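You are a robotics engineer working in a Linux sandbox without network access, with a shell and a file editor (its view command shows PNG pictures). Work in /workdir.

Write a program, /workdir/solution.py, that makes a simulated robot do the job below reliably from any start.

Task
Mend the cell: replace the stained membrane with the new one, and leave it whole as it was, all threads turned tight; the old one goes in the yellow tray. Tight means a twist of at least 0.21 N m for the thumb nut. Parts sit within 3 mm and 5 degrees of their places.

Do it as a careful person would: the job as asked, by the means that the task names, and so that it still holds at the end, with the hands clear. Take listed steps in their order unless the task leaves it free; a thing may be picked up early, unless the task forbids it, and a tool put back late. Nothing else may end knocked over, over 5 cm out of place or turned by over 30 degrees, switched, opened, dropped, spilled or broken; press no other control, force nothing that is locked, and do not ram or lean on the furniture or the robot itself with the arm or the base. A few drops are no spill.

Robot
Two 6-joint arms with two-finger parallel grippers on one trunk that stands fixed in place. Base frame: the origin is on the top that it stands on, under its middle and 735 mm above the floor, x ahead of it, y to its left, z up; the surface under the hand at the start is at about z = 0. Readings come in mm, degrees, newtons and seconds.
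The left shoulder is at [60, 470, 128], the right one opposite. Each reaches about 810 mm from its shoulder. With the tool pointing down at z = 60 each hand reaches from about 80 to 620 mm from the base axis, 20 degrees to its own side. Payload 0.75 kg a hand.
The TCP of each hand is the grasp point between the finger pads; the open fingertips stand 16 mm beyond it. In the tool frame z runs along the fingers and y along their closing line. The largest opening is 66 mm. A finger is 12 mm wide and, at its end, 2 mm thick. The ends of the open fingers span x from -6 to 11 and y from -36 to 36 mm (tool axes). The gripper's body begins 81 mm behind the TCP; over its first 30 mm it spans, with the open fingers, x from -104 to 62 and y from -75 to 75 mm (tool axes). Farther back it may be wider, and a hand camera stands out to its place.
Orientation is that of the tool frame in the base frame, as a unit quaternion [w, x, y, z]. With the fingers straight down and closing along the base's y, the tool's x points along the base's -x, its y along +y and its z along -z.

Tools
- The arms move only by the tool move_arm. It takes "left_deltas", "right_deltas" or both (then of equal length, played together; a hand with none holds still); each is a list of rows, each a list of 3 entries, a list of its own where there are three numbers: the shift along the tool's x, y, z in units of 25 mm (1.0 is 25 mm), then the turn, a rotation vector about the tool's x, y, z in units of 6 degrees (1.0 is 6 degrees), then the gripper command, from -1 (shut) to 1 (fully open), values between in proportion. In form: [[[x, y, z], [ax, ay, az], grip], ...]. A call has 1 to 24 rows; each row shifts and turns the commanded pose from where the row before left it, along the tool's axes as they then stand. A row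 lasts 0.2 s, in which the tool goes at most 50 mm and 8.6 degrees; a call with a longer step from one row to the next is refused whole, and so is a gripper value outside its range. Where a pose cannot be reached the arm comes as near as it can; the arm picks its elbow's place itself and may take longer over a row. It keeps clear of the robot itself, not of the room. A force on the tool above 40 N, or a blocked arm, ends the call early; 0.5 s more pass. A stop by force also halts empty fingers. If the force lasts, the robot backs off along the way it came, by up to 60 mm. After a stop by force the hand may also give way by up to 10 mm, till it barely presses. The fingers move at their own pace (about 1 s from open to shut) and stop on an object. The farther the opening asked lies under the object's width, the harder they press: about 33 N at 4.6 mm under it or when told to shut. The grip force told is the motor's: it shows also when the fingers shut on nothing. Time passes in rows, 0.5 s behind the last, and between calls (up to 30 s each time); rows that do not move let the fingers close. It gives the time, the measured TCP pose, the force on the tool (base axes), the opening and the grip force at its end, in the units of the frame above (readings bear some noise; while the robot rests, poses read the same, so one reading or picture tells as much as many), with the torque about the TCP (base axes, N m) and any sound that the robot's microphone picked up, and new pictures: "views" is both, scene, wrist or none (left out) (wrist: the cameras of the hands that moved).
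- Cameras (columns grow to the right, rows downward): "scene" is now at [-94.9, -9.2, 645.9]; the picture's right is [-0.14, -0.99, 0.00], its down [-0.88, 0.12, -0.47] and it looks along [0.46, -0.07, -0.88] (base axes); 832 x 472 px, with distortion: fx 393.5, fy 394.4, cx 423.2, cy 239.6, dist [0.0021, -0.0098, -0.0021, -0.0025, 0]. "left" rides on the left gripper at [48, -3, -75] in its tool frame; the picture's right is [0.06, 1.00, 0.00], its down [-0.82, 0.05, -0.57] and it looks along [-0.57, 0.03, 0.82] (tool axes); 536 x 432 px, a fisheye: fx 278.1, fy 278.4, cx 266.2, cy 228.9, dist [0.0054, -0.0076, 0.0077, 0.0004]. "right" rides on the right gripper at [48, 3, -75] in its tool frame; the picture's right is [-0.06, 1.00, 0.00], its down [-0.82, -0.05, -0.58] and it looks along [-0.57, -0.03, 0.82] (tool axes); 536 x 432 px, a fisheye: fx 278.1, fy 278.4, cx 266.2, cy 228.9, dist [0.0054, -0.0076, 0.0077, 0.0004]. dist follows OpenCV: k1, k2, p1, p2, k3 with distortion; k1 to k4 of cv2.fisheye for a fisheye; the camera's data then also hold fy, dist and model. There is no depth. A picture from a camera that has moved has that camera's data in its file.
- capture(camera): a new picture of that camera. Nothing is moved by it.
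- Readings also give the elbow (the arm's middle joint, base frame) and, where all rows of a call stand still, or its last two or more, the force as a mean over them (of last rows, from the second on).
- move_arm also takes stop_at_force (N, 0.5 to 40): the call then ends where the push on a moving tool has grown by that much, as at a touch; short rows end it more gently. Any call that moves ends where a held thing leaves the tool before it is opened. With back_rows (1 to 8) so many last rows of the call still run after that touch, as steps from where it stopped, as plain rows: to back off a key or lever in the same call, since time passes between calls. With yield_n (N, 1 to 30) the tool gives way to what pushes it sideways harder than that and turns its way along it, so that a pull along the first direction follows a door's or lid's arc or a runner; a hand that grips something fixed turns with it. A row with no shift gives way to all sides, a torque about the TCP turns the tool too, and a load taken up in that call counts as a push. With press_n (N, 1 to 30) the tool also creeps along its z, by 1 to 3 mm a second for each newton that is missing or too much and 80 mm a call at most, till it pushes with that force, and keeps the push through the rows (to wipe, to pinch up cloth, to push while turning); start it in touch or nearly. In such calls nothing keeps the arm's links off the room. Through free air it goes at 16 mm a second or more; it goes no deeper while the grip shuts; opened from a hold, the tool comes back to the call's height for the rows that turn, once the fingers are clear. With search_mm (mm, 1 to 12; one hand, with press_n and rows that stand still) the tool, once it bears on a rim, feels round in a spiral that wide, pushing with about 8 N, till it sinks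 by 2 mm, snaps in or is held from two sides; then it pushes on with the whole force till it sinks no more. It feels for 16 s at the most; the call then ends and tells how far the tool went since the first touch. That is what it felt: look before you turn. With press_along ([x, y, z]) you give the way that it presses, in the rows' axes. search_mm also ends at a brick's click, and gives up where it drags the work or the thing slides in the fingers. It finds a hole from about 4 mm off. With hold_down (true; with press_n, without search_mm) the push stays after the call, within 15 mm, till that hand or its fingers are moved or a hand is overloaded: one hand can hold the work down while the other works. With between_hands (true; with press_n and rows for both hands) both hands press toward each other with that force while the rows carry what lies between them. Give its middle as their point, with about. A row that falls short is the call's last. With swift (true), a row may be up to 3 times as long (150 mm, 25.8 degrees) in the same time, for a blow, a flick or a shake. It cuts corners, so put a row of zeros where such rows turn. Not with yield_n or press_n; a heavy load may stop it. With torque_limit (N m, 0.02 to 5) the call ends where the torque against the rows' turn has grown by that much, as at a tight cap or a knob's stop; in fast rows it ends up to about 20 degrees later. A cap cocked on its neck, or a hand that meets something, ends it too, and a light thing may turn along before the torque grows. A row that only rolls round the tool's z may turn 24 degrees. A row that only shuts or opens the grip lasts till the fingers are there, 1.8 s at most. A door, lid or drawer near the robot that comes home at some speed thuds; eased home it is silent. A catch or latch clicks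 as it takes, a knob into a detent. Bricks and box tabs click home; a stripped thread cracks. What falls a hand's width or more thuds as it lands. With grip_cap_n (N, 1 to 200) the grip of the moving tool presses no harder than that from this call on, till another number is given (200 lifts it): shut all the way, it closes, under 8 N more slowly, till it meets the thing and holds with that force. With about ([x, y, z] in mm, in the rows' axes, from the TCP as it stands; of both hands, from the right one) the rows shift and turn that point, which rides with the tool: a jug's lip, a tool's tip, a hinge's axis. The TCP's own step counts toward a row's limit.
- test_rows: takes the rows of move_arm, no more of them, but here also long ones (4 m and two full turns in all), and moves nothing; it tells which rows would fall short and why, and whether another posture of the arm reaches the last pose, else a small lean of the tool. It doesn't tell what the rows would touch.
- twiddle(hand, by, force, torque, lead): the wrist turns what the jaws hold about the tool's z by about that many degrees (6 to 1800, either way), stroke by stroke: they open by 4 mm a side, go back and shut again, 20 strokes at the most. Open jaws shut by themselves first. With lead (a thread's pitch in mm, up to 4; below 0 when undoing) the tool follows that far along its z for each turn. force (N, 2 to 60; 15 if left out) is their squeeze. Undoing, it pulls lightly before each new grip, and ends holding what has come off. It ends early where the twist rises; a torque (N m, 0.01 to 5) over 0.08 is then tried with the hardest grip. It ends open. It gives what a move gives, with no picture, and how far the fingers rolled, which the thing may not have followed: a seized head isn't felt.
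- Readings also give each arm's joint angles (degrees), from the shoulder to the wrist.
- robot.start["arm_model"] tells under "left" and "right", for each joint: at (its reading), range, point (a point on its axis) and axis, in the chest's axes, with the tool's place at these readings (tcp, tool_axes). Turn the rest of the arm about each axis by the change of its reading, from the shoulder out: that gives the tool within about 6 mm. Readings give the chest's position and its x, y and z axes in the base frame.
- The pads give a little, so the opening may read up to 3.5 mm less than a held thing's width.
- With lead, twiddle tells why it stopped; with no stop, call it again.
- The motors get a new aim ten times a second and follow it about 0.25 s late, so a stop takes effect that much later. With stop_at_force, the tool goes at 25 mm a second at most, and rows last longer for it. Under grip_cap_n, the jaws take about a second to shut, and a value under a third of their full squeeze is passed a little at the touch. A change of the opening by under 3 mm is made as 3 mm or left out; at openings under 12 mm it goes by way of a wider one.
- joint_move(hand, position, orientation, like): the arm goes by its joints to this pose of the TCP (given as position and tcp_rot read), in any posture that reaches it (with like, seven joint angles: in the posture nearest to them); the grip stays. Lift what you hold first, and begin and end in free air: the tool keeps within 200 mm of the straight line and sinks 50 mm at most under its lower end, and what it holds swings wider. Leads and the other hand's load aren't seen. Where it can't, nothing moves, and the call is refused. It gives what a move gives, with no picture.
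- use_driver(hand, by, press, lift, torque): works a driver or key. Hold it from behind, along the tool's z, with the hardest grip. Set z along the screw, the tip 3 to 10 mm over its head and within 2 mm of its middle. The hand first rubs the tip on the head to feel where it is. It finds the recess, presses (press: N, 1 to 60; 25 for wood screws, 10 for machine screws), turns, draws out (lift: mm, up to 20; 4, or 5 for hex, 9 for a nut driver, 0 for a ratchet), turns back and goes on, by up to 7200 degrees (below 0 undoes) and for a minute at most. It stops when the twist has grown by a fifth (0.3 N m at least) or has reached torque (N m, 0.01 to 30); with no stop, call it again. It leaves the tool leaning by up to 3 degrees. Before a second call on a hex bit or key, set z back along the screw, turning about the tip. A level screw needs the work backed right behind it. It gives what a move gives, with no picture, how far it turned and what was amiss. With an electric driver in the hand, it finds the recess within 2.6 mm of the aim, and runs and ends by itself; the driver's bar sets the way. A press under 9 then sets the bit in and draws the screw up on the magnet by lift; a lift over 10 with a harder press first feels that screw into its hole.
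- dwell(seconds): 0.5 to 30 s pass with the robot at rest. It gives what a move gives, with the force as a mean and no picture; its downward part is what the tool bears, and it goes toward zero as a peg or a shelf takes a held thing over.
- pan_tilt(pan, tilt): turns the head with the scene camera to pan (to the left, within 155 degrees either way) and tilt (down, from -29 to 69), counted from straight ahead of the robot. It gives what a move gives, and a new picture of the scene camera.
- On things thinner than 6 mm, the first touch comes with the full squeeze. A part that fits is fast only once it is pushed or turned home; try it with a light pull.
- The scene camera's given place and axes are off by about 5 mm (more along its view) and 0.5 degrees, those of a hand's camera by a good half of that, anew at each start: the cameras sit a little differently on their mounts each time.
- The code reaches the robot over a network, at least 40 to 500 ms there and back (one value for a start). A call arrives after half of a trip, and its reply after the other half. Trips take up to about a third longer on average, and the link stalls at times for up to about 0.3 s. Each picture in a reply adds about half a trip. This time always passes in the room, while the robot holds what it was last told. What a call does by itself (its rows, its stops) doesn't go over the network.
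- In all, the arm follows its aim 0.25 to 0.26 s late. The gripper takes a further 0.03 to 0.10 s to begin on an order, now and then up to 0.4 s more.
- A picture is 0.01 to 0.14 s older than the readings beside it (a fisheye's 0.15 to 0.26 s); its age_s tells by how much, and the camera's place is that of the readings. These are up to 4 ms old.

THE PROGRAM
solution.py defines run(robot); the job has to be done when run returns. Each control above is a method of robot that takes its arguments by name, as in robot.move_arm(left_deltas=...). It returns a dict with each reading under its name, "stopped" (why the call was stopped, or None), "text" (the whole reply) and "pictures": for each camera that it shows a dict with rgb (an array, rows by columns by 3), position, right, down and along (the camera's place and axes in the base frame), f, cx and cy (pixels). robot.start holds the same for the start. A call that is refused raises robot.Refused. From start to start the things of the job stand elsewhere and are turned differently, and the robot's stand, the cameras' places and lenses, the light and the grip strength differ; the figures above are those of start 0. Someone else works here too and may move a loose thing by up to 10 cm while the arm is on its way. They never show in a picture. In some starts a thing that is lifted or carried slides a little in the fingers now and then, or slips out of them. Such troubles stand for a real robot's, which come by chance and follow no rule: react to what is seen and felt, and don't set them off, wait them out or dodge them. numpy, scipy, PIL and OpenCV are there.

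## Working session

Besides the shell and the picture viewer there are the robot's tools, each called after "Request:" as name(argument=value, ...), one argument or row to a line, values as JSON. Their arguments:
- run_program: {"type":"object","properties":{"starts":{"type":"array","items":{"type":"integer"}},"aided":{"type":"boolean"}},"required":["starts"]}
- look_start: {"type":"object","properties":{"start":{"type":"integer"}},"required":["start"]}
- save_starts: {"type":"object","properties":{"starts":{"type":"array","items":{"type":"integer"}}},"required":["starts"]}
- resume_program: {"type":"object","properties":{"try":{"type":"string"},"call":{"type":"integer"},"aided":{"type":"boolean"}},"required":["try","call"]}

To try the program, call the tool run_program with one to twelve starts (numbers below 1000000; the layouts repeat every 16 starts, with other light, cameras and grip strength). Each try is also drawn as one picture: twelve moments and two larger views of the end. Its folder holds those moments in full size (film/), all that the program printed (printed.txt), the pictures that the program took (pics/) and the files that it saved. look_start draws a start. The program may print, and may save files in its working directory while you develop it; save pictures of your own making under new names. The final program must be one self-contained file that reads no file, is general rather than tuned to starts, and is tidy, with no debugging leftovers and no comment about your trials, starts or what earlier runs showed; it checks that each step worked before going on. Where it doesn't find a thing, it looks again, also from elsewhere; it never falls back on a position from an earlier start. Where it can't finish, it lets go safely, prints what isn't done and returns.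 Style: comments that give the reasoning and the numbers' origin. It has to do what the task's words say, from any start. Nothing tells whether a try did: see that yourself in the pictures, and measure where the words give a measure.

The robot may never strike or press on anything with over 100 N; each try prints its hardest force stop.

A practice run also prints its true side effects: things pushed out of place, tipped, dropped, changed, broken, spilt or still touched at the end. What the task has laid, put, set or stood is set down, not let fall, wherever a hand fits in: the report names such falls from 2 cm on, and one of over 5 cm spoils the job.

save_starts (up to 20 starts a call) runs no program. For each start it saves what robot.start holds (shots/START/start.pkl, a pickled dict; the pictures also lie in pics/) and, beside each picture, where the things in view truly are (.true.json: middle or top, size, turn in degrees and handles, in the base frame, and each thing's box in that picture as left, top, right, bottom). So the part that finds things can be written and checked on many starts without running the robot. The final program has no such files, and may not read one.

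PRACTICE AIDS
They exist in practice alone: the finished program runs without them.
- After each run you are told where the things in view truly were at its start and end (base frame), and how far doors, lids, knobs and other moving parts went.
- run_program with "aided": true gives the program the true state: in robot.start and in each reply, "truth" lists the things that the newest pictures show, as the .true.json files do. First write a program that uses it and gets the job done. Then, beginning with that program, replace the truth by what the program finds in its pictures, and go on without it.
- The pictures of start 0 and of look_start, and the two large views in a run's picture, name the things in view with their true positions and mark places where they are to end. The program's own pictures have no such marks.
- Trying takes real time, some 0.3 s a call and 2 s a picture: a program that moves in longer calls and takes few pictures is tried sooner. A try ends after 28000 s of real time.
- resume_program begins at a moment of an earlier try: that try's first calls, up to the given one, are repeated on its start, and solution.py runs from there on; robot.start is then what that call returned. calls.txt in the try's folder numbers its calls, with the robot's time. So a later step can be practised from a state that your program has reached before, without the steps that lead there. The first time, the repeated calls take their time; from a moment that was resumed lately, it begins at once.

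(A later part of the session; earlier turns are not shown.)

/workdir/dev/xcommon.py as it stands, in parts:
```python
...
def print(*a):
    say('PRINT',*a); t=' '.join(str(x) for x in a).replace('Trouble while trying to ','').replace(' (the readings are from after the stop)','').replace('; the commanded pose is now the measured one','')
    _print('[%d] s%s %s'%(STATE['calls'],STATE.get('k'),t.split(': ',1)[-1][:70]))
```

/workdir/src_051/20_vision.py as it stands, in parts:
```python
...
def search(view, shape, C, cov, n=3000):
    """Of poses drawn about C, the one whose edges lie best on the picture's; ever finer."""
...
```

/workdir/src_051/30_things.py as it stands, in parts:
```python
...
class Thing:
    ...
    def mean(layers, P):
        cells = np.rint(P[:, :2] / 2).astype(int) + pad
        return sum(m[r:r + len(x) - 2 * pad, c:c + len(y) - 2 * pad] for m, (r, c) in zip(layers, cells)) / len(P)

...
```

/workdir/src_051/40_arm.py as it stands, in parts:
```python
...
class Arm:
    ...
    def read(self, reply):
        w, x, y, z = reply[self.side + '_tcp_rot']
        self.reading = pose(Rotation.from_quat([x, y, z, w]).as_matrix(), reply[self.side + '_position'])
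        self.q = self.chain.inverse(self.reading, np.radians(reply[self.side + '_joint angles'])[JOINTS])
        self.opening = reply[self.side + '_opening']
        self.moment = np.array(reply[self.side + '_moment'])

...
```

Request:
run_program(
  starts=[1053,1055,1059,1062,1063,1064,1067,1068,1070],
  aided=true,
)

```text
start 1053: the program ran to its end; ended at 1716 s after 722 calls; force stops 0; side effects: none; picture: runs/052_start1053/film.png
truly, at the start (base frame, mm): new membrane middle [295.0, 264.0, 21.0], turned -80.0 degrees; seal frame middle [310.0, -15.0, 51.0], turned -90.0 degrees; feed spacer middle [310.0, -15.0, 57.0], turned -90.0 degrees; cover block middle [310.0, -15.0, 69.0], turned -90.0 degrees; clamp plate middle [310.0, -15.0, 81.0], turned -90.0 degrees; thumb nut middle [310.0, 37.0, 93.0], turned -90.0 degrees; thumb nut middle [310.0, -67.0, 93.0], turned -90.0 degrees; stained membrane middle [310.0, -15.0, 45.0], turned -90.0 degrees; yellow tray inside top [230.0, -250.0, 4.0], turned -90.0 degrees; cell leaflet middle [504.0, -15.0, 133.0], turned -90.0 degrees; tray middle [230.0, -250.0, 14.0], turned -90.0 degrees; membrane rest middle [295.0, 264.0, 9.0], turned -80.0 degrees; model leaflet middle [620.0, -341.0, 133.0], turned 0.0 degrees; box leaflet middle [620.0, 312.0, 133.0], turned -180.0 degrees; oxygen stem middle [319.0, -550.0, 53.0], turned 90.0 degrees; oxygen stem middle [255.0, -550.0, 53.0], turned 90.0 degrees
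truly, at the end (base frame, mm): new membrane middle [309.0, -14.0, 45.0], turned -90.0 degrees; seal frame middle [310.0, -16.0, 51.0], turned -90.0 degrees; feed spacer middle [310.0, -15.0, 57.0], turned -90.0 degrees; cover block middle [310.0, -16.0, 69.0], turned -90.0 degrees; clamp plate middle [309.0, -15.0, 81.0], turned -90.0 degrees; thumb nut middle [310.0, 37.0, 93.0], turned -175.0 degrees; thumb nut middle [310.0, -67.0, 93.0], turned -123.0 degrees; stained membrane middle [230.0, -243.0, 7.0], turned -90.0 degrees; yellow tray inside top [226.0, -250.0, 4.0], turned -90.0 degrees; tray middle [226.0, -250.0, 14.0], turned -90.0 degrees; membrane rest middle [295.0, 264.0, 9.0], turned -80.0 degrees; oxygen stem middle [255.0, -550.0, 53.0], turned 90.0 degrees; oxygen stem middle [319.0, -550.0, 53.0], turned 90.0 degrees; desiccant pot middle [300.0, 520.0, 10.0], turned 175.0 degrees; oxygen stem middle [382.0, -550.0, 53.0], turned 90.0 degrees; spacer tube middle [252.0, -630.0, 44.0], turned 0.0 degrees
truly, parts that move: brown sample box right front ear turns from 90 (shut) to 0 (open) degrees: -0 at the start, -0 to -0 on the way, -0 at the end; brown sample box inner wall turns from 90 (shut) to 0 (open) degrees: 0 at the start, 0 to 0 on the way, 0 at the end
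[189] s4 stopped in row 8 (right hand): the held thing left the tool.
[209] s4 LET GO of cover block at [118.  23.  70.].
[255] s5 stopped in row 9 (right hand): the held thing left the tool.
[272] s5 LET GO of feed spacer at [314. -16.  92.].
[445] s10 LET GO of feed spacer at [200.   9. 119.].
[722] s18 The cell is mended.

start 1055: the program ran to its end; ended at 1530 s after 657 calls; force stops 0; side effects: none; picture: runs/052_start1055/film.png
truly, at the start (base frame, mm): new membrane middle [109.0, 206.0, 21.0], turned -75.0 degrees; seal frame middle [310.0, 85.0, 51.0], turned -90.0 degrees; feed spacer middle [310.0, 85.0, 57.0], turned -90.0 degrees; cover block middle [310.0, 85.0, 69.0], turned -90.0 degrees; clamp plate middle [310.0, 85.0, 81.0], turned -90.0 degrees; thumb nut middle [310.0, 137.0, 93.0], turned -90.0 degrees; thumb nut middle [310.0, 33.0, 93.0], turned -90.0 degrees; stained membrane middle [310.0, 85.0, 45.0], turned -90.0 degrees; yellow tray inside top [230.0, -150.0, 4.0], turned -90.0 degrees; cell leaflet middle [490.0, 88.0, 133.0], turned -91.0 degrees; tray middle [230.0, -150.0, 14.0], turned -90.0 degrees; membrane rest middle [109.0, 206.0, 9.0], turned -75.0 degrees; box leaflet middle [620.0, 411.0, 133.0], turned -180.0 degrees; brown sample box right front ear middle [456.0, 564.0, 2.0], turned to -0.0 degrees (shut 90.0, open 0.0); model leaflet middle [620.0, -241.0, 133.0], turned 0.0 degrees; desiccant pot middle [300.0, 620.0, 10.0], turned 175.0 degrees
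truly, at the end (base frame, mm): new membrane middle [310.0, 85.0, 45.0], turned -90.0 degrees; seal frame middle [310.0, 85.0, 51.0], turned -90.0 degrees; feed spacer middle [310.0, 86.0, 57.0], turned -90.0 degrees; cover block middle [310.0, 85.0, 69.0], turned -90.0 degrees; clamp plate middle [310.0, 85.0, 81.0], turned -90.0 degrees; thumb nut middle [310.0, 137.0, 93.0], turned 159.0 degrees; thumb nut middle [310.0, 33.0, 93.0], turned 53.0 degrees; stained membrane middle [225.0, -143.0, 7.0], turned -91.0 degrees; yellow tray inside top [226.0, -149.0, 4.0], turned -90.0 degrees; oxygen stem middle [255.0, -450.0, 53.0], turned 90.0 degrees; oxygen stem middle [318.0, -450.0, 53.0], turned 90.0 degrees; oxygen stem middle [382.0, -450.0, 53.0], turned 90.0 degrees; spacer tube middle [252.0, -530.0, 44.0], turned 0.0 degrees; membrane rest middle [109.0, 206.0, 9.0], turned -75.0 degrees; tray middle [226.0, -149.0, 14.0], turned -90.0 degrees; spacer tube middle [301.0, -530.0, 44.0], turned 0.0 degrees
truly, parts that move: brown sample box right front ear turns from 90 (shut) to 0 (open) degrees: -0 at the start, -0 to -0 on the way, -0 at the end
[224] s6 LET GO of seal frame at [312.  82.  94.].
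[354] s9 LET GO of seal frame at [247. 178. 120.].
[556] s14 LET GO of second thumb nut at [283.  12. 116.].
[657] s18 The cell is mended.

start 1059: the program ran to its end; ended at 1783 s after 760 calls; force stops 0; side effects: none; picture: runs/052_start1059/film.png
truly, at the start (base frame, mm): new membrane middle [215.0, 335.0, 21.0], turned -109.0 degrees; seal frame middle [260.0, 85.0, 51.0], turned -90.0 degrees; feed spacer middle [260.0, 85.0, 57.0], turned -90.0 degrees; cover block middle [260.0, 85.0, 69.0], turned -90.0 degrees; clamp plate middle [260.0, 85.0, 81.0], turned -90.0 degrees; thumb nut middle [260.0, 137.0, 93.0], turned -90.0 degrees; thumb nut middle [260.0, 33.0, 93.0], turned -90.0 degrees; stained membrane middle [260.0, 85.0, 45.0], turned -90.0 degrees; yellow tray inside top [180.0, -150.0, 4.0], turned -90.0 degrees; cell leaflet middle [454.0, 85.0, 133.0], turned -90.0 degrees; tray middle [180.0, -150.0, 14.0], turned -90.0 degrees; membrane rest middle [215.0, 335.0, 9.0], turned -109.0 degrees; box leaflet middle [570.0, 411.0, 133.0], turned -180.0 degrees; model leaflet middle [570.0, -241.0, 133.0], turned 0.0 degrees
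truly, at the end (base frame, mm): new membrane middle [259.0, 86.0, 45.0], turned -90.0 degrees; seal frame middle [261.0, 85.0, 51.0], turned -90.0 degrees; feed spacer middle [259.0, 86.0, 57.0], turned -90.0 degrees; cover block middle [260.0, 85.0, 69.0], turned -90.0 degrees; clamp plate middle [260.0, 84.0, 81.0], turned -90.0 degrees; thumb nut middle [260.0, 137.0, 93.0], turned 164.0 degrees; thumb nut middle [260.0, 33.0, 93.0], turned -161.0 degrees; stained membrane middle [178.0, -146.0, 7.0], turned -90.0 degrees; yellow tray inside top [177.0, -149.0, 4.0], turned -91.0 degrees; oxygen stem middle [205.0, -450.0, 53.0], turned 90.0 degrees; oxygen stem middle [268.0, -450.0, 53.0], turned 90.0 degrees; membrane rest middle [215.0, 335.0, 9.0], turned -109.0 degrees; oxygen stem middle [332.0, -450.0, 53.0], turned 90.0 degrees; spacer tube middle [202.0, -530.0, 44.0], turned 0.0 degrees; tray middle [177.0, -149.0, 14.0], turned -91.0 degrees; oxygen stem middle [395.0, -450.0, 53.0], turned 90.0 degrees
truly, parts that move: brown sample box right front ear turns from 90 (shut) to 0 (open) degrees: -0 at the start, -0 to -0 on the way, -0 at the end
[67] s1 LET GO of first thumb nut at [165. -34.  87.].
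[106] s1 the right hand does not reach that pose.
[213] s3 LET GO of clamp plate at [126. 216.  94.].
[305] s6 LET GO of seal frame at [133. 203.  67.].
[566] s13 there is no room for the first thumb nut.
[760] s18 The cell is mended.

start 1062: the program ran to its end; ended at 1981 s after 744 calls; force stops 0; side effects: none; picture: runs/052_start1062/film.png
truly, at the start (base frame, mm): new membrane middle [246.0, 262.0, 21.0], turned -94.0 degrees; seal frame middle [310.0, 35.0, 51.0], turned -90.0 degrees; feed spacer middle [310.0, 35.0, 57.0], turned -90.0 degrees; cover block middle [310.0, 35.0, 69.0], turned -90.0 degrees; clamp plate middle [310.0, 35.0, 81.0], turned -90.0 degrees; thumb nut middle [310.0, 87.0, 93.0], turned -90.0 degrees; thumb nut middle [310.0, -17.0, 93.0], turned -90.0 degrees; stained membrane middle [310.0, 35.0, 45.0], turned -90.0 degrees; yellow tray inside top [230.0, -200.0, 4.0], turned -90.0 degrees; cell leaflet middle [481.0, 36.0, 133.0], turned -92.0 degrees; membrane rest middle [246.0, 262.0, 9.0], turned -94.0 degrees; tray middle [230.0, -200.0, 14.0], turned -90.0 degrees; model leaflet middle [620.0, -291.0, 133.0], turned 0.0 degrees; box leaflet middle [620.0, 362.0, 133.0], turned -180.0 degrees
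truly, at the end (base frame, mm): new membrane middle [310.0, 36.0, 45.0], turned -90.0 degrees; seal frame middle [311.0, 35.0, 51.0], turned -90.0 degrees; feed spacer middle [310.0, 35.0, 57.0], turned -90.0 degrees; cover block middle [310.0, 35.0, 69.0], turned -90.0 degrees; clamp plate middle [310.0, 35.0, 81.0], turned -90.0 degrees; thumb nut middle [310.0, 87.0, 93.0], turned -42.0 degrees; thumb nut middle [310.0, -17.0, 93.0], turned -130.0 degrees; stained membrane middle [231.0, -189.0, 7.0], turned -90.0 degrees; yellow tray inside top [230.0, -200.0, 4.0], turned -90.0 degrees; oxygen stem middle [255.0, -500.0, 53.0], turned 90.0 degrees; membrane rest middle [246.0, 262.0, 9.0], turned -94.0 degrees; oxygen stem middle [319.0, -500.0, 53.0], turned 90.0 degrees; tray middle [230.0, -200.0, 14.0], turned -90.0 degrees; oxygen stem middle [382.0, -500.0, 53.0], turned 90.0 degrees; spacer tube middle [252.0, -580.0, 44.0], turned 0.0 degrees; spacer tube middle [301.0, -580.0, 44.0], turned 0.0 degrees
truly, parts that move: brown sample box right front ear turns from 90 (shut) to 0 (open) degrees: -0 at the start, -0 to -0 on the way, -0 at the end; brown sample box inner wall turns from 90 (shut) to 0 (open) degrees: 0 at the start, 0 to 0 on the way, 0 at the end
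[81] s1 LET GO of first thumb nut at [225. 151.  22.].
[254] s3 LET GO of clamp plate at [312.  34. 111.].
[267] s3 leaning grip [313.  35.  84.] tilt 1
[295] s4 LET GO of cover block at [312.  37.  69.].
[744] s18 The cell is mended.

start 1063: the program ran to its end; ended at 1497 s after 641 calls; force stops 0; side effects: none; picture: runs/052_start1063/film.png
truly, at the start (base frame, mm): new membrane middle [162.0, 220.0, 21.0], turned -77.0 degrees; seal frame middle [260.0, 35.0, 51.0], turned -90.0 degrees; feed spacer middle [260.0, 35.0, 57.0], turned -90.0 degrees; cover block middle [260.0, 35.0, 69.0], turned -90.0 degrees; clamp plate middle [260.0, 35.0, 81.0], turned -90.0 degrees; thumb nut middle [260.0, 87.0, 93.0], turned -90.0 degrees; thumb nut middle [260.0, -17.0, 93.0], turned -90.0 degrees; stained membrane middle [260.0, 35.0, 45.0], turned -90.0 degrees; yellow tray inside top [180.0, -200.0, 4.0], turned -90.0 degrees; cell leaflet middle [454.0, 35.0, 133.0], turned -90.0 degrees; tray middle [180.0, -200.0, 14.0], turned -90.0 degrees; membrane rest middle [162.0, 220.0, 9.0], turned -77.0 degrees; model leaflet middle [570.0, -291.0, 133.0], turned 0.0 degrees; box leaflet middle [570.0, 362.0, 133.0], turned -180.0 degrees
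truly, at the end (base frame, mm): new membrane middle [260.0, 35.0, 45.0], turned -90.0 degrees; seal frame middle [260.0, 35.0, 51.0], turned -90.0 degrees; feed spacer middle [260.0, 35.0, 57.0], turned -90.0 degrees; cover block middle [261.0, 35.0, 69.0], turned -90.0 degrees; clamp plate middle [259.0, 36.0, 81.0], turned -90.0 degrees; thumb nut middle [260.0, 87.0, 93.0], turned -178.0 degrees; thumb nut middle [260.0, -17.0, 93.0], turned 54.0 degrees; stained membrane middle [180.0, -193.0, 7.0], turned -90.0 degrees; yellow tray inside top [178.0, -199.0, 4.0], turned -90.0 degrees; oxygen stem middle [205.0, -500.0, 53.0], turned 90.0 degrees; oxygen stem middle [269.0, -500.0, 53.0], turned 90.0 degrees; membrane rest middle [162.0, 220.0, 9.0], turned -77.0 degrees; tray middle [178.0, -199.0, 14.0], turned -90.0 degrees; oxygen stem middle [332.0, -500.0, 53.0], turned 90.0 degrees; oxygen stem middle [395.0, -500.0, 53.0], turned 90.0 degrees; spacer tube middle [202.0, -580.0, 44.0], turned 0.0 degrees
truly, parts that move: brown sample box right front ear turns from 90 (shut) to 0 (open) degrees: -0 at the start, -0 to -0 on the way, -0 at the end; brown sample box inner wall turns from 90 (shut) to 0 (open) degrees: 0 at the start, 0 to 0 on the way, 0 at the end
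[346] s10 LET GO of feed spacer at [267. 233. 120.].
[427] s12 LET GO of clamp plate at [267. 260. 117.].
[641] s18 The cell is mended.

start 1064: the program ran to its end; ended at 1971 s after 763 calls; force stops 0; side effects: none; picture: runs/052_start1064/film.png
truly, at the start (base frame, mm): new membrane middle [185.0, 268.0, 21.0], turned -68.0 degrees; seal frame middle [310.0, 35.0, 51.0], turned -90.0 degrees; feed spacer middle [310.0, 35.0, 57.0], turned -90.0 degrees; cover block middle [310.0, 35.0, 69.0], turned -90.0 degrees; clamp plate middle [310.0, 35.0, 81.0], turned -90.0 degrees; thumb nut middle [310.0, 87.0, 93.0], turned -90.0 degrees; thumb nut middle [310.0, -17.0, 93.0], turned -90.0 degrees; stained membrane middle [310.0, 35.0, 45.0], turned -90.0 degrees; yellow tray inside top [230.0, -200.0, 4.0], turned -90.0 degrees; tray middle [230.0, -200.0, 14.0], turned -90.0 degrees; cell leaflet middle [504.0, 35.0, 133.0], turned -90.0 degrees; membrane rest middle [185.0, 268.0, 9.0], turned -68.0 degrees; model leaflet middle [620.0, -291.0, 133.0], turned 0.0 degrees; oxygen stem middle [319.0, -500.0, 53.0], turned 90.0 degrees; oxygen stem middle [382.0, -500.0, 53.0], turned 90.0 degrees; oxygen stem middle [255.0, -500.0, 53.0], turned 90.0 degrees
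truly, at the end (base frame, mm): new membrane middle [311.0, 34.0, 45.0], turned -90.0 degrees; seal frame middle [310.0, 34.0, 51.0], turned -90.0 degrees; feed spacer middle [309.0, 36.0, 57.0], turned -90.0 degrees; cover block middle [310.0, 36.0, 69.0], turned -90.0 degrees; clamp plate middle [310.0, 35.0, 81.0], turned -90.0 degrees; thumb nut middle [310.0, 87.0, 93.0], turned 78.0 degrees; thumb nut middle [310.0, -17.0, 93.0], turned -151.0 degrees; stained membrane middle [228.0, -192.0, 7.0], turned -90.0 degrees; yellow tray inside top [226.0, -199.0, 4.0], turned -90.0 degrees; oxygen stem middle [255.0, -500.0, 53.0], turned 90.0 degrees; membrane rest middle [185.0, 268.0, 9.0], turned -68.0 degrees; oxygen stem middle [319.0, -500.0, 53.0], turned 90.0 degrees; tray middle [226.0, -199.0, 14.0], turned -90.0 degrees; oxygen stem middle [382.0, -500.0, 53.0], turned 90.0 degrees; spacer tube middle [252.0, -580.0, 44.0], turned 0.0 degrees; spacer tube middle [301.0, -580.0, 44.0], turned 0.0 degrees
truly, parts that move: brown sample box right front ear turns from 90 (shut) to 0 (open) degrees: -0 at the start, -0 to -0 on the way, -0 at the end; brown sample box inner wall turns from 90 (shut) to 0 (open) degrees: 0 at the start, 0 to 0 on the way, 0 at the end
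[79] s1 LET GO of first thumb nut at [208. 147.  35.].
[93] s1 drag True l [291. 140.   0.] tilt 0 -> [259. 140.]
[106] s1 the first thumb nut has been moved.
[112] s1 the first thumb nut has been moved.
[130] s1 drag True l [291. 141.   0.] tilt 0 -> [267. 145.]
[203] s2 LET GO of second thumb nut at [280. -24. 111.].
[217] s2 drag True r [331. -70.   0.] tilt 0 -> [335. -94.]
[261] s3 LET GO of clamp plate at [307. 113. 115.].
[633] s14 the second thumb nut has been moved.
[637] s14 the second thumb nut has been moved, and may have fallen over.
[763] s18 The cell is mended.

start 1067: the program ran to its end; ended at 1607 s after 654 calls; force stops 0; side effects: none; picture: runs/052_start1067/film.png
truly, at the start (base frame, mm): new membrane middle [136.0, 170.0, 21.0], turned -124.0 degrees; seal frame middle [260.0, 35.0, 51.0], turned -90.0 degrees; feed spacer middle [260.0, 35.0, 57.0], turned -90.0 degrees; cover block middle [260.0, 35.0, 69.0], turned -90.0 degrees; clamp plate middle [260.0, 35.0, 81.0], turned -90.0 degrees; thumb nut middle [260.0, 87.0, 93.0], turned -90.0 degrees; thumb nut middle [260.0, -17.0, 93.0], turned -90.0 degrees; stained membrane middle [260.0, 35.0, 45.0], turned -90.0 degrees; yellow tray inside top [180.0, -200.0, 4.0], turned -90.0 degrees; cell leaflet middle [465.0, 37.0, 133.0], turned -89.0 degrees; tray middle [180.0, -200.0, 14.0], turned -90.0 degrees; membrane rest middle [136.0, 170.0, 9.0], turned -124.0 degrees; model leaflet middle [570.0, -291.0, 133.0], turned 0.0 degrees; box leaflet middle [570.0, 361.0, 133.0], turned -180.0 degrees; oxygen stem middle [332.0, -500.0, 53.0], turned 90.0 degrees; oxygen stem middle [395.0, -500.0, 53.0], turned 90.0 degrees
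truly, at the end (base frame, mm): new membrane middle [259.0, 35.0, 45.0], turned -90.0 degrees; seal frame middle [259.0, 36.0, 51.0], turned -90.0 degrees; feed spacer middle [259.0, 35.0, 57.0], turned -90.0 degrees; cover block middle [260.0, 35.0, 69.0], turned -90.0 degrees; clamp plate middle [259.0, 36.0, 81.0], turned -90.0 degrees; thumb nut middle [260.0, 87.0, 93.0], turned -175.0 degrees; thumb nut middle [260.0, -17.0, 93.0], turned -121.0 degrees; stained membrane middle [179.0, -196.0, 7.0], turned -90.0 degrees; yellow tray inside top [180.0, -200.0, 4.0], turned -90.0 degrees; oxygen stem middle [205.0, -500.0, 53.0], turned 90.0 degrees; oxygen stem middle [268.0, -500.0, 53.0], turned 90.0 degrees; oxygen stem middle [332.0, -500.0, 53.0], turned 90.0 degrees; tray middle [180.0, -200.0, 14.0], turned -90.0 degrees; membrane rest middle [136.0, 170.0, 9.0], turned -124.0 degrees; oxygen stem middle [395.0, -500.0, 53.0], turned 90.0 degrees; spacer tube middle [202.0, -580.0, 44.0], turned 0.0 degrees
truly, parts that move: brown sample box right front ear turns from 90 (shut) to 0 (open) degrees: -0 at the start, -0 to -0 on the way, -0 at the end; brown sample box inner wall turns from 90 (shut) to 0 (open) degrees: 0 at the start, 0 to 0 on the way, 0 at the end
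[142] s2 LET GO of second thumb nut at [158. -77.  15.].
[186] s3 LET GO of clamp plate at [261.  34. 107.].
[228] s4 LET GO of cover block at [240.  79. 115.].
[654] s18 The cell is mended.

start 1068: the program ran to its end; ended at 1681 s after 684 calls; force stops 0; side effects: none; picture: runs/052_start1068/film.png
truly, at the start (base frame, mm): new membrane middle [113.0, 222.0, 21.0], turned -122.0 degrees; seal frame middle [310.0, 85.0, 51.0], turned -90.0 degrees; feed spacer middle [310.0, 85.0, 57.0], turned -90.0 degrees; cover block middle [310.0, 85.0, 69.0], turned -90.0 degrees; clamp plate middle [310.0, 85.0, 81.0], turned -90.0 degrees; thumb nut middle [310.0, 137.0, 93.0], turned -90.0 degrees; thumb nut middle [310.0, 33.0, 93.0], turned -90.0 degrees; stained membrane middle [310.0, 85.0, 45.0], turned -90.0 degrees; yellow tray inside top [230.0, -150.0, 4.0], turned -90.0 degrees; tray middle [230.0, -150.0, 14.0], turned -90.0 degrees; cell leaflet middle [529.0, 86.0, 133.0], turned -90.0 degrees; membrane rest middle [113.0, 222.0, 9.0], turned -122.0 degrees; model leaflet middle [620.0, -241.0, 133.0], turned 0.0 degrees; oxygen stem middle [319.0, -450.0, 53.0], turned 90.0 degrees; oxygen stem middle [255.0, -450.0, 53.0], turned 90.0 degrees; box leaflet middle [620.0, 412.0, 133.0], turned -180.0 degrees
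truly, at the end (base frame, mm): new membrane middle [310.0, 85.0, 45.0], turned -90.0 degrees; seal frame middle [310.0, 85.0, 51.0], turned -90.0 degrees; feed spacer middle [310.0, 85.0, 57.0], turned -90.0 degrees; cover block middle [309.0, 86.0, 69.0], turned -90.0 degrees; clamp plate middle [310.0, 86.0, 81.0], turned -90.0 degrees; thumb nut middle [310.0, 137.0, 93.0], turned 177.0 degrees; thumb nut middle [310.0, 33.0, 93.0], turned 170.0 degrees; stained membrane middle [227.0, -142.0, 7.0], turned -90.0 degrees; yellow tray inside top [226.0, -149.0, 4.0], turned -90.0 degrees; oxygen stem middle [255.0, -450.0, 53.0], turned 90.0 degrees; oxygen stem middle [319.0, -450.0, 53.0], turned 90.0 degrees; oxygen stem middle [382.0, -450.0, 53.0], turned 90.0 degrees; spacer tube middle [252.0, -530.0, 44.0], turned 0.0 degrees; membrane rest middle [113.0, 222.0, 9.0], turned -122.0 degrees; spacer tube middle [301.0, -530.0, 44.0], turned 0.0 degrees; tray middle [226.0, -149.0, 14.0], turned -90.0 degrees
[177] s4 LET GO of cover block at [327. 275.  45.].
[221] s5 LET GO of feed spacer at [309. 113. 116.].
[259] s6 LET GO of seal frame at [321.  93.  71.].
[684] s18 The cell is mended.

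start 1070: the program ran to its end; ended at 1644 s after 708 calls; force stops 0; side effects: none; picture: runs/052_start1070/film.png
truly, at the start (base frame, mm): new membrane middle [237.0, 323.0, 21.0], turned -117.0 degrees; seal frame middle [310.0, 35.0, 51.0], turned -90.0 degrees; feed spacer middle [310.0, 35.0, 57.0], turned -90.0 degrees; cover block middle [310.0, 35.0, 69.0], turned -90.0 degrees; clamp plate middle [310.0, 35.0, 81.0], turned -90.0 degrees; thumb nut middle [310.0, 87.0, 93.0], turned -90.0 degrees; thumb nut middle [310.0, -17.0, 93.0], turned -90.0 degrees; stained membrane middle [310.0, 35.0, 45.0], turned -90.0 degrees; yellow tray inside top [230.0, -200.0, 4.0], turned -90.0 degrees; membrane rest middle [237.0, 323.0, 9.0], turned -117.0 degrees; tray middle [230.0, -200.0, 14.0], turned -90.0 degrees; cell leaflet middle [491.0, 37.0, 133.0], turned -91.0 degrees; box leaflet middle [620.0, 361.0, 133.0], turned -180.0 degrees; brown sample box right front ear middle [456.0, 514.0, 2.0], turned to -0.0 degrees (shut 90.0, open 0.0); desiccant pot middle [300.0, 570.0, 10.0], turned 175.0 degrees; brown sample box right side middle [558.0, 514.0, 2.0], turned to -0.0 degrees (shut 90.0, open 0.0)
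truly, at the end (base frame, mm): new membrane middle [309.0, 36.0, 45.0], turned -90.0 degrees; seal frame middle [309.0, 36.0, 51.0], turned -90.0 degrees; feed spacer middle [310.0, 35.0, 57.0], turned -90.0 degrees; cover block middle [310.0, 35.0, 69.0], turned -90.0 degrees; clamp plate middle [309.0, 35.0, 81.0], turned -90.0 degrees; thumb nut middle [310.0, 87.0, 93.0], turned 174.0 degrees; thumb nut middle [310.0, -17.0, 93.0], turned -122.0 degrees; stained membrane middle [231.0, -193.0, 7.0], turned -90.0 degrees; yellow tray inside top [228.0, -198.0, 4.0], turned -91.0 degrees; oxygen stem middle [255.0, -500.0, 53.0], turned 90.0 degrees; membrane rest middle [237.0, 323.0, 9.0], turned -117.0 degrees; oxygen stem middle [318.0, -500.0, 53.0], turned 90.0 degrees; tray middle [228.0, -198.0, 14.0], turned -91.0 degrees; oxygen stem middle [382.0, -500.0, 53.0], turned 90.0 degrees; spacer tube middle [252.0, -580.0, 44.0], turned 0.0 degrees; spacer tube middle [301.0, -580.0, 44.0], turned 0.0 degrees
truly, parts that move: brown sample box right front ear turns from 90 (shut) to 0 (open) degrees: -0 at the start, -0 to -0 on the way, -0 at the end; brown sample box right side turns from 90 (shut) to 0 (open) degrees: -0 at the start, -0 to -0 on the way, -0 at the end; brown sample box inner wall turns from 90 (shut) to 0 (open) degrees: 0 at the start, 0 to 0 on the way, 0 at the end
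[167] s3 the fingers do not get down beside the clamp plate.
[178] s3 LET GO of clamp plate at [312.  34. 105.].
[217] s4 LET GO of cover block at [190. 120. 116.].
[284] s6 LET GO of seal frame at [311.  36.  65.].
[708] s18 The cell is mended.
```

```bash
cd /workdir; f(){ awk -F'[][ ]' -v a=$2 -v b=$3 '($2>=a && $2<=b)' runs/052_start$1/log.txt | grep -v "    play" | grep -v "    lies [0-9]\.\|lies -" | cut -c1-175; echo; }; f 1059 66 135; f 1059 552 590
```

```text
[66 135]   room first thumb nut [164. -32.] 90
[67 139] TEXT heard: thud
[67 139] PRINT Trouble while trying to take off the first thumb nut: LET GO of first thumb nut at [165. -34.  87.].
[67 139] RECOVER after 
[68 141]   jaws 0 -> 0.0 23.3 at [164.1 -32.3 110.5] F [-0.4  2.7  1.7] Mz 0.0
[72 151]   mount True 0.91 [ 46.8   4.9 -75. ]
[73 151]     lies 20.1 [229.98 -25.15   0.  ] yaw 0.02 tilt [0. 0.] 180 true [226.0, -9.0] z0.0 yaw -40.0 tilt 180
[73 151]     lies 20.5 [230.1  -24.95   0.  ] yaw 0.00 tilt [0. 0.] 180 true [226.0, -9.0] z0.0 yaw -40.0 tilt 180
[75 164]     lies 24.8 [228.95 -23.03   0.  ] yaw 0.01 tilt [0. 0.] 180 true [226.0, -9.0] z0.0 yaw -40.0 tilt 180
[75 164]     lies 17.2 [264.27  21.84  85.  ] yaw -0.15 tilt [0. 0.] 0 true [260.0, 33.0] z85.0 yaw -90.0 tilt 0
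[75 164]     lies 15.4 [264.02  21.07  85.  ] yaw -0.16 tilt [0. 0.] 0 true [260.0, 33.0] z85.0 yaw -90.0 tilt 0
[75 164]   grips [(0, 0, 42), (0, 0, 42), (0, 0, 36)]
[75 164]   turn_over 180 [228.95 -23.03   0.  ] yaw 89.88 tilt [0. 0.] to [  76. -118.]
[77 180]   look thing OK q 0.71 n 73 chi 1 [-2.8 -2.7  1.1] [-1.3  0.1  0.3] [229.5 -22.7  16.5]
[82 194]   settle False 4 err [-0.8  0.5 -3.1] [0.2 0.  0.2] trim [-1.5  2.3 -4.7] [0.2 0.3 0.4]
[83 196]   jaws 0 -> 26.8 33.2 at [237.4 -20.2  21.6] F [ 0.4 -6.2  5.1] Mz -0.09
[87 209]   settle True 2 err [0.  1.5 1.4] [0.3 0.1 0.1] trim [-1.1  0.5  1.5] [-0.   0.6 -0.2]
[89 214]   jaws 50 -> 49.8 0.0 at [  83.9 -114.6   20.9] F [-0.8 -0.7  1.3] Mz -0.09
[92 218]     lies 19.0 [  83.42 -121.6     0.  ] yaw 0.00 tilt [0. 0.] 180 true [77.0, -102.0] z0.0 yaw -34.0 tilt 179
[94 234]     lies 18.7 [  83.03 -119.97    0.  ] yaw 0.03 tilt [0. 0.] 180 true [77.0, -102.0] z0.0 yaw -34.0 tilt 179
[94 234]   turn_over 180 [  83.03 -119.97    0.  ] yaw 94.27 tilt [0. 0.] to [  76. -118.]
[96 250]   roll 9 -> -0.3 at [  85.6 -152.4  128.6] F [-0.3  3.1 -2.3] Mz 0.14 open 49.8
[99 257]   look thing OK q 0.71 n 72 chi 5 [ 8.6 -5.7  6.9] [ 2.2  0.2 -1. ] [  83.1 -117.2   13.6]
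[101 263]   settle True 1 err [ 0.7  0.3 -1.1] [-0.1 -0.  -0.5] trim [-1.1  0.5  1.5] [-0.   0.6 -0.2]
[102 265]   jaws 0 -> 26.8 33.1 at [  84.  -127.4   15.6] F [1.2 1.5 0. ] Mz 0.12
[105 272]   roll -156 -> 1.5 at [  82.9 -129.7  131.5] F [ 1.   3.8 -2.5] Mz -0.11 open 26.5
[106 273] TEXT right hand out of reach, approached as far as the arm can: row 3 (row 3: the arm can't take that pose from this posture; short by 6.0 mm and 2.0 degrees)
[106 273] PRINT Trouble while trying to take off the first thumb nut: the right hand does not reach that pose.
[106 273] RECOVER after 
[107 274]   jaws 38.5 -> 38.5 0.1 at [  81.9 -127.4   75. ] F [1.8 0.1 2.4] Mz 0.04
[110 280]     lies 24.0 [  79.29 -147.67    0.  ] yaw 0.06 tilt [0. 0.] 0 true [74.0, -129.0] z0.0 yaw -163.0 tilt 0
[112 295]     lies 17.2 [  79.15 -147.69    0.  ] yaw -0.02 tilt [0. 0.] 0 true [74.0, -129.0] z0.0 yaw -163.0 tilt 0
[114 312]   spot yellow tray 0.57 (0.31) [ 182.7 -148.3   -1.7] yaw 89.6 z 0 
[117 319]   spot first thumb nut 0.68 (0.12) [  79.7 -147.1   -2.6] yaw -0.0 z 0 true [74.0, -129.0] z0.0 yaw -163.0 tilt 0
[117 319]   look thing OK q 0.80 n 50 chi 1 [-0.2  0.1 -2.6] [-0.2 -0.4  0.1] [  79.6 -147.5   -0.1]
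[117 319]   grips [(0, 0, 42), (0, 0, 42), (0, 0, 42)]
[117 319]   grips [(0, 0, 42), (0, 0, 42), (0, 0, 42)]
[119 323]   look thing OK q 0.77 n 50 chi 1 [ 1.3 -1.4  0.3] [ 0.2  0.3 -0.1] [  80.4 -146.4    0.1]
[121 325]   look thing OK q 0.72 n 50 chi 1 [ 0.7 -0.6  0.8] [ 0.1  0.2 -0.1] [  80.7 -145.6    0.2]
[127 342]   settle True 5 err [-0.4  0.   0.5] [-0.1  0.  -0. ] trim [-1.4  4.1  6.9] [ 0.8  0.5 -0.3]
[128 344]   jaws 0 -> 26.5 33.0 at [  81.1 -145.2   22. ] F [-1.2 -0.7  0.2] Mz -0.03
[130 346]   measure first thumb nut OK q 0.69 m 0.00 [0.5 0.1 0.3] [-0.5 -1.8  0. ] at [  80.5 -144.5   37.5] true [74.0, -128.0] z38.0 yaw -163.0 tilt 0
[131 346]   room first thumb nut [  72. -160.] 90
[133 349]   measure first thumb nut OK q 0.72 m 0.00 [ 0.3 -0.1  0.2] [-0.2 -0.9 -0. ] at [  72.4 -160.3   35.7] true [65.0, -144.0] z36.0 yaw -167.0 tilt 2
[135 354]   settle True 1 err [ 0.5 -0.7  0.9] [-0.3  0.  -0. ] trim [-1.4  4.1  6.9] [ 0.8  0.5 -0.3]

[552 1261]   look thing OK q 0.75 n 90 chi 3 [-0.9  0.2 -0.5] [0.1 0.4 0. ] [264.9  80.9  76.5]
[552 1261] STEP 13 screw on the first thumb nut
[555 1268]   spot first thumb nut 0.68 (0.05) [  70.8 -155.8   -1.1] yaw -0.0 z 0 true [64.0, -141.0] z0.0 yaw -167.0 tilt 0
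[555 1268]   look thing OK q 0.79 n 51 chi 0 [ 0.5 -0.2 -0.4] [0.  0.1 0. ] [  70.6 -156.1   -0.1]
[555 1268]   grips [(0, 0, 42), (0, 0, 42), (0, 0, 42)]
[557 1271]   look thing OK q 0.84 n 50 chi 0 [ 0.7  0.7 -0.2] [-0.1 -0.1 -0. ] [  71.2 -156.7   -0.1]
[559 1273]   look thing OK q 0.75 n 50 chi 0 [0.4 0.  0.1] [-0.1 -0.2 -0. ] [  71.2 -157.     0.1]
[562 1281]   settle True 2 err [-0.6 -0.2  0.2] [-0.2  0.1  0. ] trim [-0.2  4.2  7.4] [ 0.6  0.6 -0.3]
[563 1282]   jaws 0 -> 26.5 33.0 at [  71.8 -157.2   22.4] F [ 0.7  0.3 -0.4] Mz 0.01
[565 1284]   measure first thumb nut OK q 0.70 m 0.00 [0.2 0.2 0.2] [-0.5 -1.2 -0. ] at [  71.8 -156.3   36.7] true [65.0, -140.0] z37.0 yaw -168.0 tilt 0
[566 1284] PRINT Trouble while trying to screw on the first thumb nut: there is no room for the first thumb nut.
[566 1284] RECOVER after 
[567 1286]   jaws 0 -> 26.5 32.9 at [  71.7 -155.7   59.7] F [ 0.2 -0.8 -4.6] Mz 0.0
[569 1290]   room between [164.  64.] 91
[571 1294]   measure first thumb nut OK q 0.70 m 0.00 [ 0.2 -0.1  0.1] [-0.2 -0.4 -0. ] at [162.8  65.7  32.5] true [158.0, 77.0] z33.0 yaw -168.0 tilt 1
[575 1305]   settle False 3 err [1.1 1.  4.4] [ 0.5 -0.3  0.1] trim [-0.2  4.2  7.4] [ 0.6  0.6 -0.3]
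[576 1308]   lower 1 [-2.2 -0.3 -0.4] [-0.1  0.1 -0.1] F [ 0.6 -4.4  2.4]
[578 1311]   jaws 38 -> 38.5 0.1 at [163.8  63.9  21.9] F [-1.4 -6.2  0. ] Mz 0.03
[580 1314]   look thing OK q 0.81 n 50 chi 0 [ 0.9 -0.  -0.1] [-0.  -0.1  0. ] [163.7  65.4  -0.1]
[583 1322]   spot first thumb nut 0.80 (0.62) [163.8  74.4  -0.2] yaw 0.0 z 0 true [159.0, 77.0] z0.0 yaw -168.0 tilt 0
[583 1322]   look thing OK q 0.87 n 49 chi 0 [-0.4  0.  -0.1] [-0.  -0.1  0. ] [163.9  74.8  -0.1]
[583 1322]   grips [(0, 0, 42), (0, 0, 42), (0, 0, 42)]
[583 1322]   grips [(0, 0, 42), (0, 0, 42), (0, 0, 42)]
[585 1325]   look thing OK q 0.84 n 50 chi 0 [-0.4  0.6 -0. ] [-0.1  0.1  0. ] [164.5  75.2  -0. ]
[587 1327]   look thing OK q 0.77 n 50 chi 0 [-0.2  0.4 -0. ] [-0.1  0.1  0. ] [164.9  75.4  -0. ]
```

```bash
cd /workdir; f(){ awk -F'[][ ]' -v a=$2 -v b=$3 '($2>=a && $2<=b)' runs/052_start$1/log.txt | grep -v "    play" | grep -v "    lies [0-9]\.\|lies -" | cut -c1-175; echo; }; f 1064 78 140;  f 1070 154 178
```

```text
[78 175]   room first thumb nut [208. 146.] 89
[79 180] PRINT Trouble while trying to take off the first thumb nut: LET GO of first thumb nut at [208. 147.  35.].
[79 180] RECOVER after 
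[80 181]   jaws 0 -> 0.0 22.8 at [208.4 147.4  56.3] F [ 1.1 -1.7  3.1] Mz -0.01
[83 187]     lies 15.6 [292.82 139.68   0.  ] yaw 119.99 tilt [0. 0.] 46 true [294.0, 139.0] z-4.0 yaw -120.0 tilt 30
[85 204]     lies 15.7 [291.35 140.41   0.  ] yaw 135.42 tilt [0. 0.] 46 true [294.0, 139.0] z-4.0 yaw -120.0 tilt 30
[85 204]     lies 15.2 [291.37 140.14   0.  ] yaw 135.71 tilt [0. 0.] 46 true [294.0, 139.0] z-4.0 yaw -120.0 tilt 30
[85 204]   grips [(2, 0, 36), (7, 0, 42)]
[86 204]   press [293.49 138.3   40.9 ] yaw 135.42 tilt [0. 0.] move [-32.  -0.] 0
[89 233]   settle True 2 err [ 0.3  0.1 -1.9] [ 0.1  0.  -0.1] trim [ 0.3 -0.4  0.7] [-0.4 -0.   0.2]
[93 243] PRINT drag True l [291. 140.   0.] tilt 0 -> [259. 140.]
[95 246]     lies 16.8 [292.49 140.41   0.  ] yaw 143.44 tilt [0. 0.] 46 true [294.0, 139.0] z-4.0 yaw -120.0 tilt 30
[95 246]     lies 16.8 [292.42 140.54   0.  ] yaw 157.83 tilt [0. 0.] 46 true [294.0, 139.0] z-4.0 yaw -120.0 tilt 30
[95 246]     lies 17.1 [292.05 140.59   0.  ] yaw 143.18 tilt [0. 0.] 46 true [294.0, 139.0] z-4.0 yaw -120.0 tilt 30
[97 272]     lies 15.3 [291.2  140.63   0.  ] yaw -0.01 tilt [0. 0.] 0 true [294.0, 139.0] z-4.0 yaw -120.0 tilt 30
[97 272]     lies 15.1 [291.49 140.26   0.  ] yaw -0.02 tilt [0. 0.] 0 true [294.0, 139.0] z-4.0 yaw -120.0 tilt 30
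[97 272]     lies 14.6 [291.92 140.13   0.  ] yaw -0.02 tilt [0. 0.] 0 true [294.0, 139.0] z-4.0 yaw -120.0 tilt 30
[99 298]   spot yellow tray 0.63 (0.31) [ 224.8 -200.5    0. ] yaw 89.6 z 0 true [230.0, -200.0] z0.0 yaw -90.0 tilt 0
[102 305]   spot first thumb nut 0.72 (0.08) [291.1 140.1   3.6] yaw 0.1 z 0 true [294.0, 139.0] z-4.0 yaw -120.0 tilt 30
[102 305]   look thing OK q 0.63 n 50 chi 0 [ 0.9 -0.5  0.2] [ 0.   0.1 -0. ] [290.7 141.1   0.1]
[102 305]   grips [(0, 0, 42), (0, 0, 42), (0, 0, 36)]
[102 305]   grips [(0, 0, 42), (0, 0, 42), (0, 0, 36)]
[104 309]   look thing OK q 0.48 n 50 chi 0 [ 0.4 -0.2  0.1] [0. 0. 0.] [290.5 141.5   0. ]
[106 312]   look thing FAIL q 0.38 n 50 chi 1 [0.2 0.  0.6] [0.1 0.1 0. ] 
[106 312] PRINT Trouble while trying to take off the first thumb nut: the first thumb nut has been moved.
[106 312] RECOVER after 
[107 314]   jaws 54.0 -> 54.0 0.0 at [290.4 142.1  39.6] F [-0.3 -1.4  2.5] Mz -0.01
[110 320]   spot first thumb nut 0.69 (0.08) [291.2 140.5   4.2] yaw 0.1 z 0 true [294.0, 139.0] z-4.0 yaw -120.0 tilt 30
[110 320]   look thing OK q 0.60 n 50 chi 0 [ 0.8 -0.4  0.2] [ 0.   0.1 -0. ] [290.8 141.3   0.1]
[110 320]   grips [(0, 0, 42), (0, 0, 42), (0, 0, 36)]
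[110 320]   grips [(0, 0, 42), (0, 0, 42), (0, 0, 36)]
[112 326]   look thing FAIL q 0.35 n 50 chi 0 [-0.8  1.   0.1] [0.  0.1 0. ] 
[112 326] PRINT Trouble while trying to take off the first thumb nut: the first thumb nut has been moved.
[112 326] RECOVER after 
[113 328]   jaws 54.0 -> 54.0 0.0 at [290.7 141.9  69.7] F [-0.3 -1.1  2.2] Mz 0.13
[116 335]     lies 15.4 [291.42 140.81   0.  ] yaw -0.01 tilt [0. 0.] 0 true [294.0, 139.0] z-4.0 yaw -120.0 tilt 30
[116 335]     lies 15.2 [291.79 140.3    0.  ] yaw 133.89 tilt [0. 0.] 46 true [294.0, 139.0] z-4.0 yaw -120.0 tilt 30
[118 347]     lies 15.5 [290.94 140.98   0.  ] yaw 0.01 tilt [0. 0.] 0 true [294.0, 139.0] z-4.0 yaw -120.0 tilt 30
[118 347]     lies 15.5 [291.14 140.67   0.  ] yaw 0.01 tilt [0. 0.] 0 true [294.0, 139.0] z-4.0 yaw -120.0 tilt 30
[120 366]   spot yellow tray 0.64 (0.31) [ 224.8 -200.4    0. ] yaw 89.7 z 0 true [230.0, -200.0] z0.0 yaw -90.0 tilt 0
[123 374]   spot first thumb nut 0.68 (0.11) [291.9 140.7   3.4] yaw 0.1 z 0 true [294.0, 139.0] z-4.0 yaw -120.0 tilt 30
[123 374]   look thing OK q 0.59 n 51 chi 0 [1.2 0.2 0.2] [-0.   0.1 -0. ] [290.8 141.3   0.1]
[124 374]   press [293.75 140.77  32.5 ] yaw 170.54 tilt [0. 0.] move [-24.   4.] 0
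[126 381]   settle True 1 err [-0.2  1.2 -1.8] [ 0.7  0.1 -0.2] trim [ 0.3 -0.4  0.7] [-0.4 -0.   0.2]
[130 391] PRINT drag True l [291. 141.   0.] tilt 0 -> [267. 145.]
[132 394]   spot first thumb nut 0.53 (0.12) [292.  145.2   6.9] yaw 0.0 z 0 true [296.0, 143.0] z-6.0 yaw -124.0 tilt 32
[132 394]   look thing OK q 0.54 n 51 chi 0 [-2.6 -1.   0.3] [-0.  0. -0.] [294.6 144.4   0.2]
[132 394]   grips [(0, 0, 42), (0, 0, 42), (0, 0, 36)]
[132 394]   grips [(0, 0, 42), (0, 0, 42), (0, 0, 36)]
[134 399]   look thing OK q 0.53 n 50 chi 0 [ 1.7 -0.6  0.1] [-0.  0.  0.] [293.7 145.8   0. ]
[136 401]   look thing OK q 0.40 n 50 chi 0 [-0.   0.   0.2] [0.  0.1 0. ] [293.6 145.8   0. ]
[138 406]   settle True 1 err [ 0.3 -0.8 -0.2] [ 0.  -0.2 -0.2] trim [ 0.3 -0.4  0.7] [-0.4 -0.   0.2]
[139 408]   jaws 0 -> 26.4 32.8 at [293.6 146.3  22.8] F [-1.2  0.7  0.2] Mz 0.09

[154 328]   look thing OK q 0.80 n 51 chi 1 [0.3 0.  0.7] [ 0. -0.  0.] [211.9 -58.5   0.2]
[154 328] STEP 3 take off the clamp plate
[157 336]   look cell OK q 0.76 n 172 chi 2 [-0.2  0.1 -0.1] [ 0.  -0.1 -0.1] [312.4  35.   -0.1]
[159 339]   look cell OK q 0.78 n 135 chi 2 [-0.1 -0.   0.2] [-0.   0.1 -0.1] [312.5  35.1   0.1]
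[167 362]   settle False 7 err [-0.7  2.3 -3.7] [ 0.6  0.4 -0.1] trim [ 0.4 -1.1  3.9] [-0.9  0.2 -0.2]
[167 362] PRINT Trouble while trying to take off the clamp plate: the fingers do not get down beside the clamp plate.
[167 362] RECOVER after 
[168 363]   jaws 66 -> 65.6 0.1 at [313.2  35.9  98.7] F [ 1.9 -4.4  1.2] Mz 0.0
[171 368]   look cell OK q 0.75 n 172 chi 1 [-0.2 -0.1  0. ] [-0.  -0.  -0.1] [312.6  35.    0. ]
[173 370]   look cell OK q 0.78 n 133 chi 2 [-0.   0.2  0.4] [ 0.   0.1 -0. ] [312.4  35.2   0.3]
[176 378]   settle True 2 err [ 0.5 -1.3  0.3] [-0.2 -0.1 -0.1] trim [ 0.4 -0.9  5.1] [-1.1  0.2 -0.1]
[177 380]   jaws 0 -> 55.2 32.6 at [312.2  39.3  94.8] F [ 0.2 -0.9 -0.1] Mz 0.07
[178 382] PRINT Trouble while trying to take off the clamp plate: LET GO of clamp plate at [312.  34. 105.].
[178 382] RECOVER after 
```

```bash
cd /workdir; grep -h -i "trouble" runs/047_*/printed.txt runs/048_*/printed.txt | cut -c1-160 | sort | uniq -c | sort -rn; echo; grep -h "PRINT Trouble" runs/05[12]_*/log.txt runs/04[159]_*/log.txt | grep -v "LET GO" | sed 's/.*: the/the/' | cut -c1-70 | sort | uniq -c | sort -rn | head -30
```

```text
      7 Trouble while trying to put on the seal frame: the fingers do not get down beside the seal frame.
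      2 Trouble while trying to put on the cover block: the cover block does not come to rest at its place.
      1 Trouble while trying to take off the feed spacer: the fingers do not get down beside the feed spacer.
      1 Trouble while trying to take off the clamp plate: the fingers do not get down beside the clamp plate.
      1 Trouble while trying to take off the clamp plate: stopped in row 9 (left hand): the held thing left the tool; the commanded pose is now the measured one.
      1 Trouble while trying to put on the seal frame: stopped in row 6 (right hand): the held thing left the tool; the commanded pose is now the measured one.
      1 Trouble while trying to put on the new membrane: the new membrane has not come free.
      1 Trouble while trying to put on the cover block: stopped in row 7 (left hand): the held thing left the tool; the commanded pose is now the measured one.
      1 Trouble while trying to put on the cover block: stopped in row 6 (right hand): the held thing left the tool; the commanded pose is now the measured one.

     18 the right hand does not reach that pose.
     15 the held thing left the tool; the commanded pose is now the measured o
     13 the fingers do not get down beside the seal frame.
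      9 the fingers do not get down beside the feed spacer.
      8 the left hand does not reach that pose.
      7 the fingers do not get down onto the new membrane.
      6 the stained membrane does not come to rest at its place.
      5 the force on the tool passed its limit at 40 N (the readings are from 
      4 the second thumb nut has been moved.
      4 the first thumb nut has been moved.
      4 the fingers do not get down beside the clamp plate.
      4 the feed spacer has not come free.
      4 the feed spacer does not come to rest at its place.
      4 the clamp plate is not where it was.
      3 the fingers do not get down beside the stained membrane.
      2 the right hand is held up on its way down.
      2 the force on the tool passed its limit at 50 N (the readings are from 
      2 the force on the tool passed its limit at 47 N (the readings are from 
      2 the force on the tool passed its limit at 45 N (the readings are from 
      2 the fingers do not get down beside the new membrane.
      2 the fingers do not get down beside the cover block.
      2 the clamp plate has not come free.
      2 the clamp plate has been moved.
      1 there is no room for the first thumb nut.
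      1 the second thumb nut has been moved, and may have fallen over.
      1 the new membrane has not come free.
      1 the new membrane has been moved.
      1 the left hand is held up on its way down.
      1 the force on the tool passed its limit at 46 N (the readings are from 
      1 the force on the tool passed its limit at 44 N (the readings are from 
```

```bash
cd /workdir; python3 - <<'EOF'
import re,glob,numpy as np
# settle results directly before a "jaws 0" on plates taken from the cell
rows=[]
for f in glob.glob('runs/05[12]_*/log.txt'):
    L=open(f).read().split('\n'); step=None
    for a,b in zip(L,L[1:]):
        m=re.search(r'STEP (\d+)',a)
        if m: step=int(m.group(1))
        m=re.search(r'settle (\w+) (\d+) err \[([^\]]*)\]',a)
        if m and ('jaws 0' in b or 'get down' in b): rows.append((step,m.group(1),int(m.group(2)),np.array(m.group(3).split(),float),f.split('/')[1],a[:10]))
for s in range(3,15):
    r=[x for x in rows if x[0]==s]
    print(s,len(r),'fail',sum(x[1]=='False' for x in r),'tries %.1f'%np.mean([x[2] for x in r]),[(x[4][-4:],x[3].tolist()) for x in r if x[1]=='False'][:6])
EOF
```

```text
3 28 fail 2 tries 3.4 [('1070', [-0.7, 2.3, -3.7]), ('1053', [0.3, 0.3, -0.9])]
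4 28 fail 0 tries 3.0 []
5 28 fail 4 tries 4.1 [('1053', [0.3, 1.0, 1.9]), ('1053', [-0.5, -0.2, 2.3]), ('1042', [-0.0, -0.3, -1.3]), ('1050', [0.1, -0.8, -1.2])]
6 25 fail 1 tries 3.5 [('1068', [0.5, -1.0, 1.2])]
7 24 fail 5 tries 3.9 [('1070', [-0.1, -0.2, -0.8]), ('1044', [0.0, 0.2, -1.4]), ('1055', [-0.1, 0.4, -1.0]), ('1041', [0.6, 0.1, 0.8]), ('1059', [1.9, -0.4, -0.2])]
8 19 fail 0 tries 2.4 []
9 17 fail 0 tries 2.6 []
10 18 fail 0 tries 2.6 []
11 16 fail 0 tries 2.4 []
12 17 fail 0 tries 2.4 []
13 17 fail 0 tries 2.8 []
14 17 fail 1 tries 3.4 [('1070', [0.6, 1.0, 0.8])]
```

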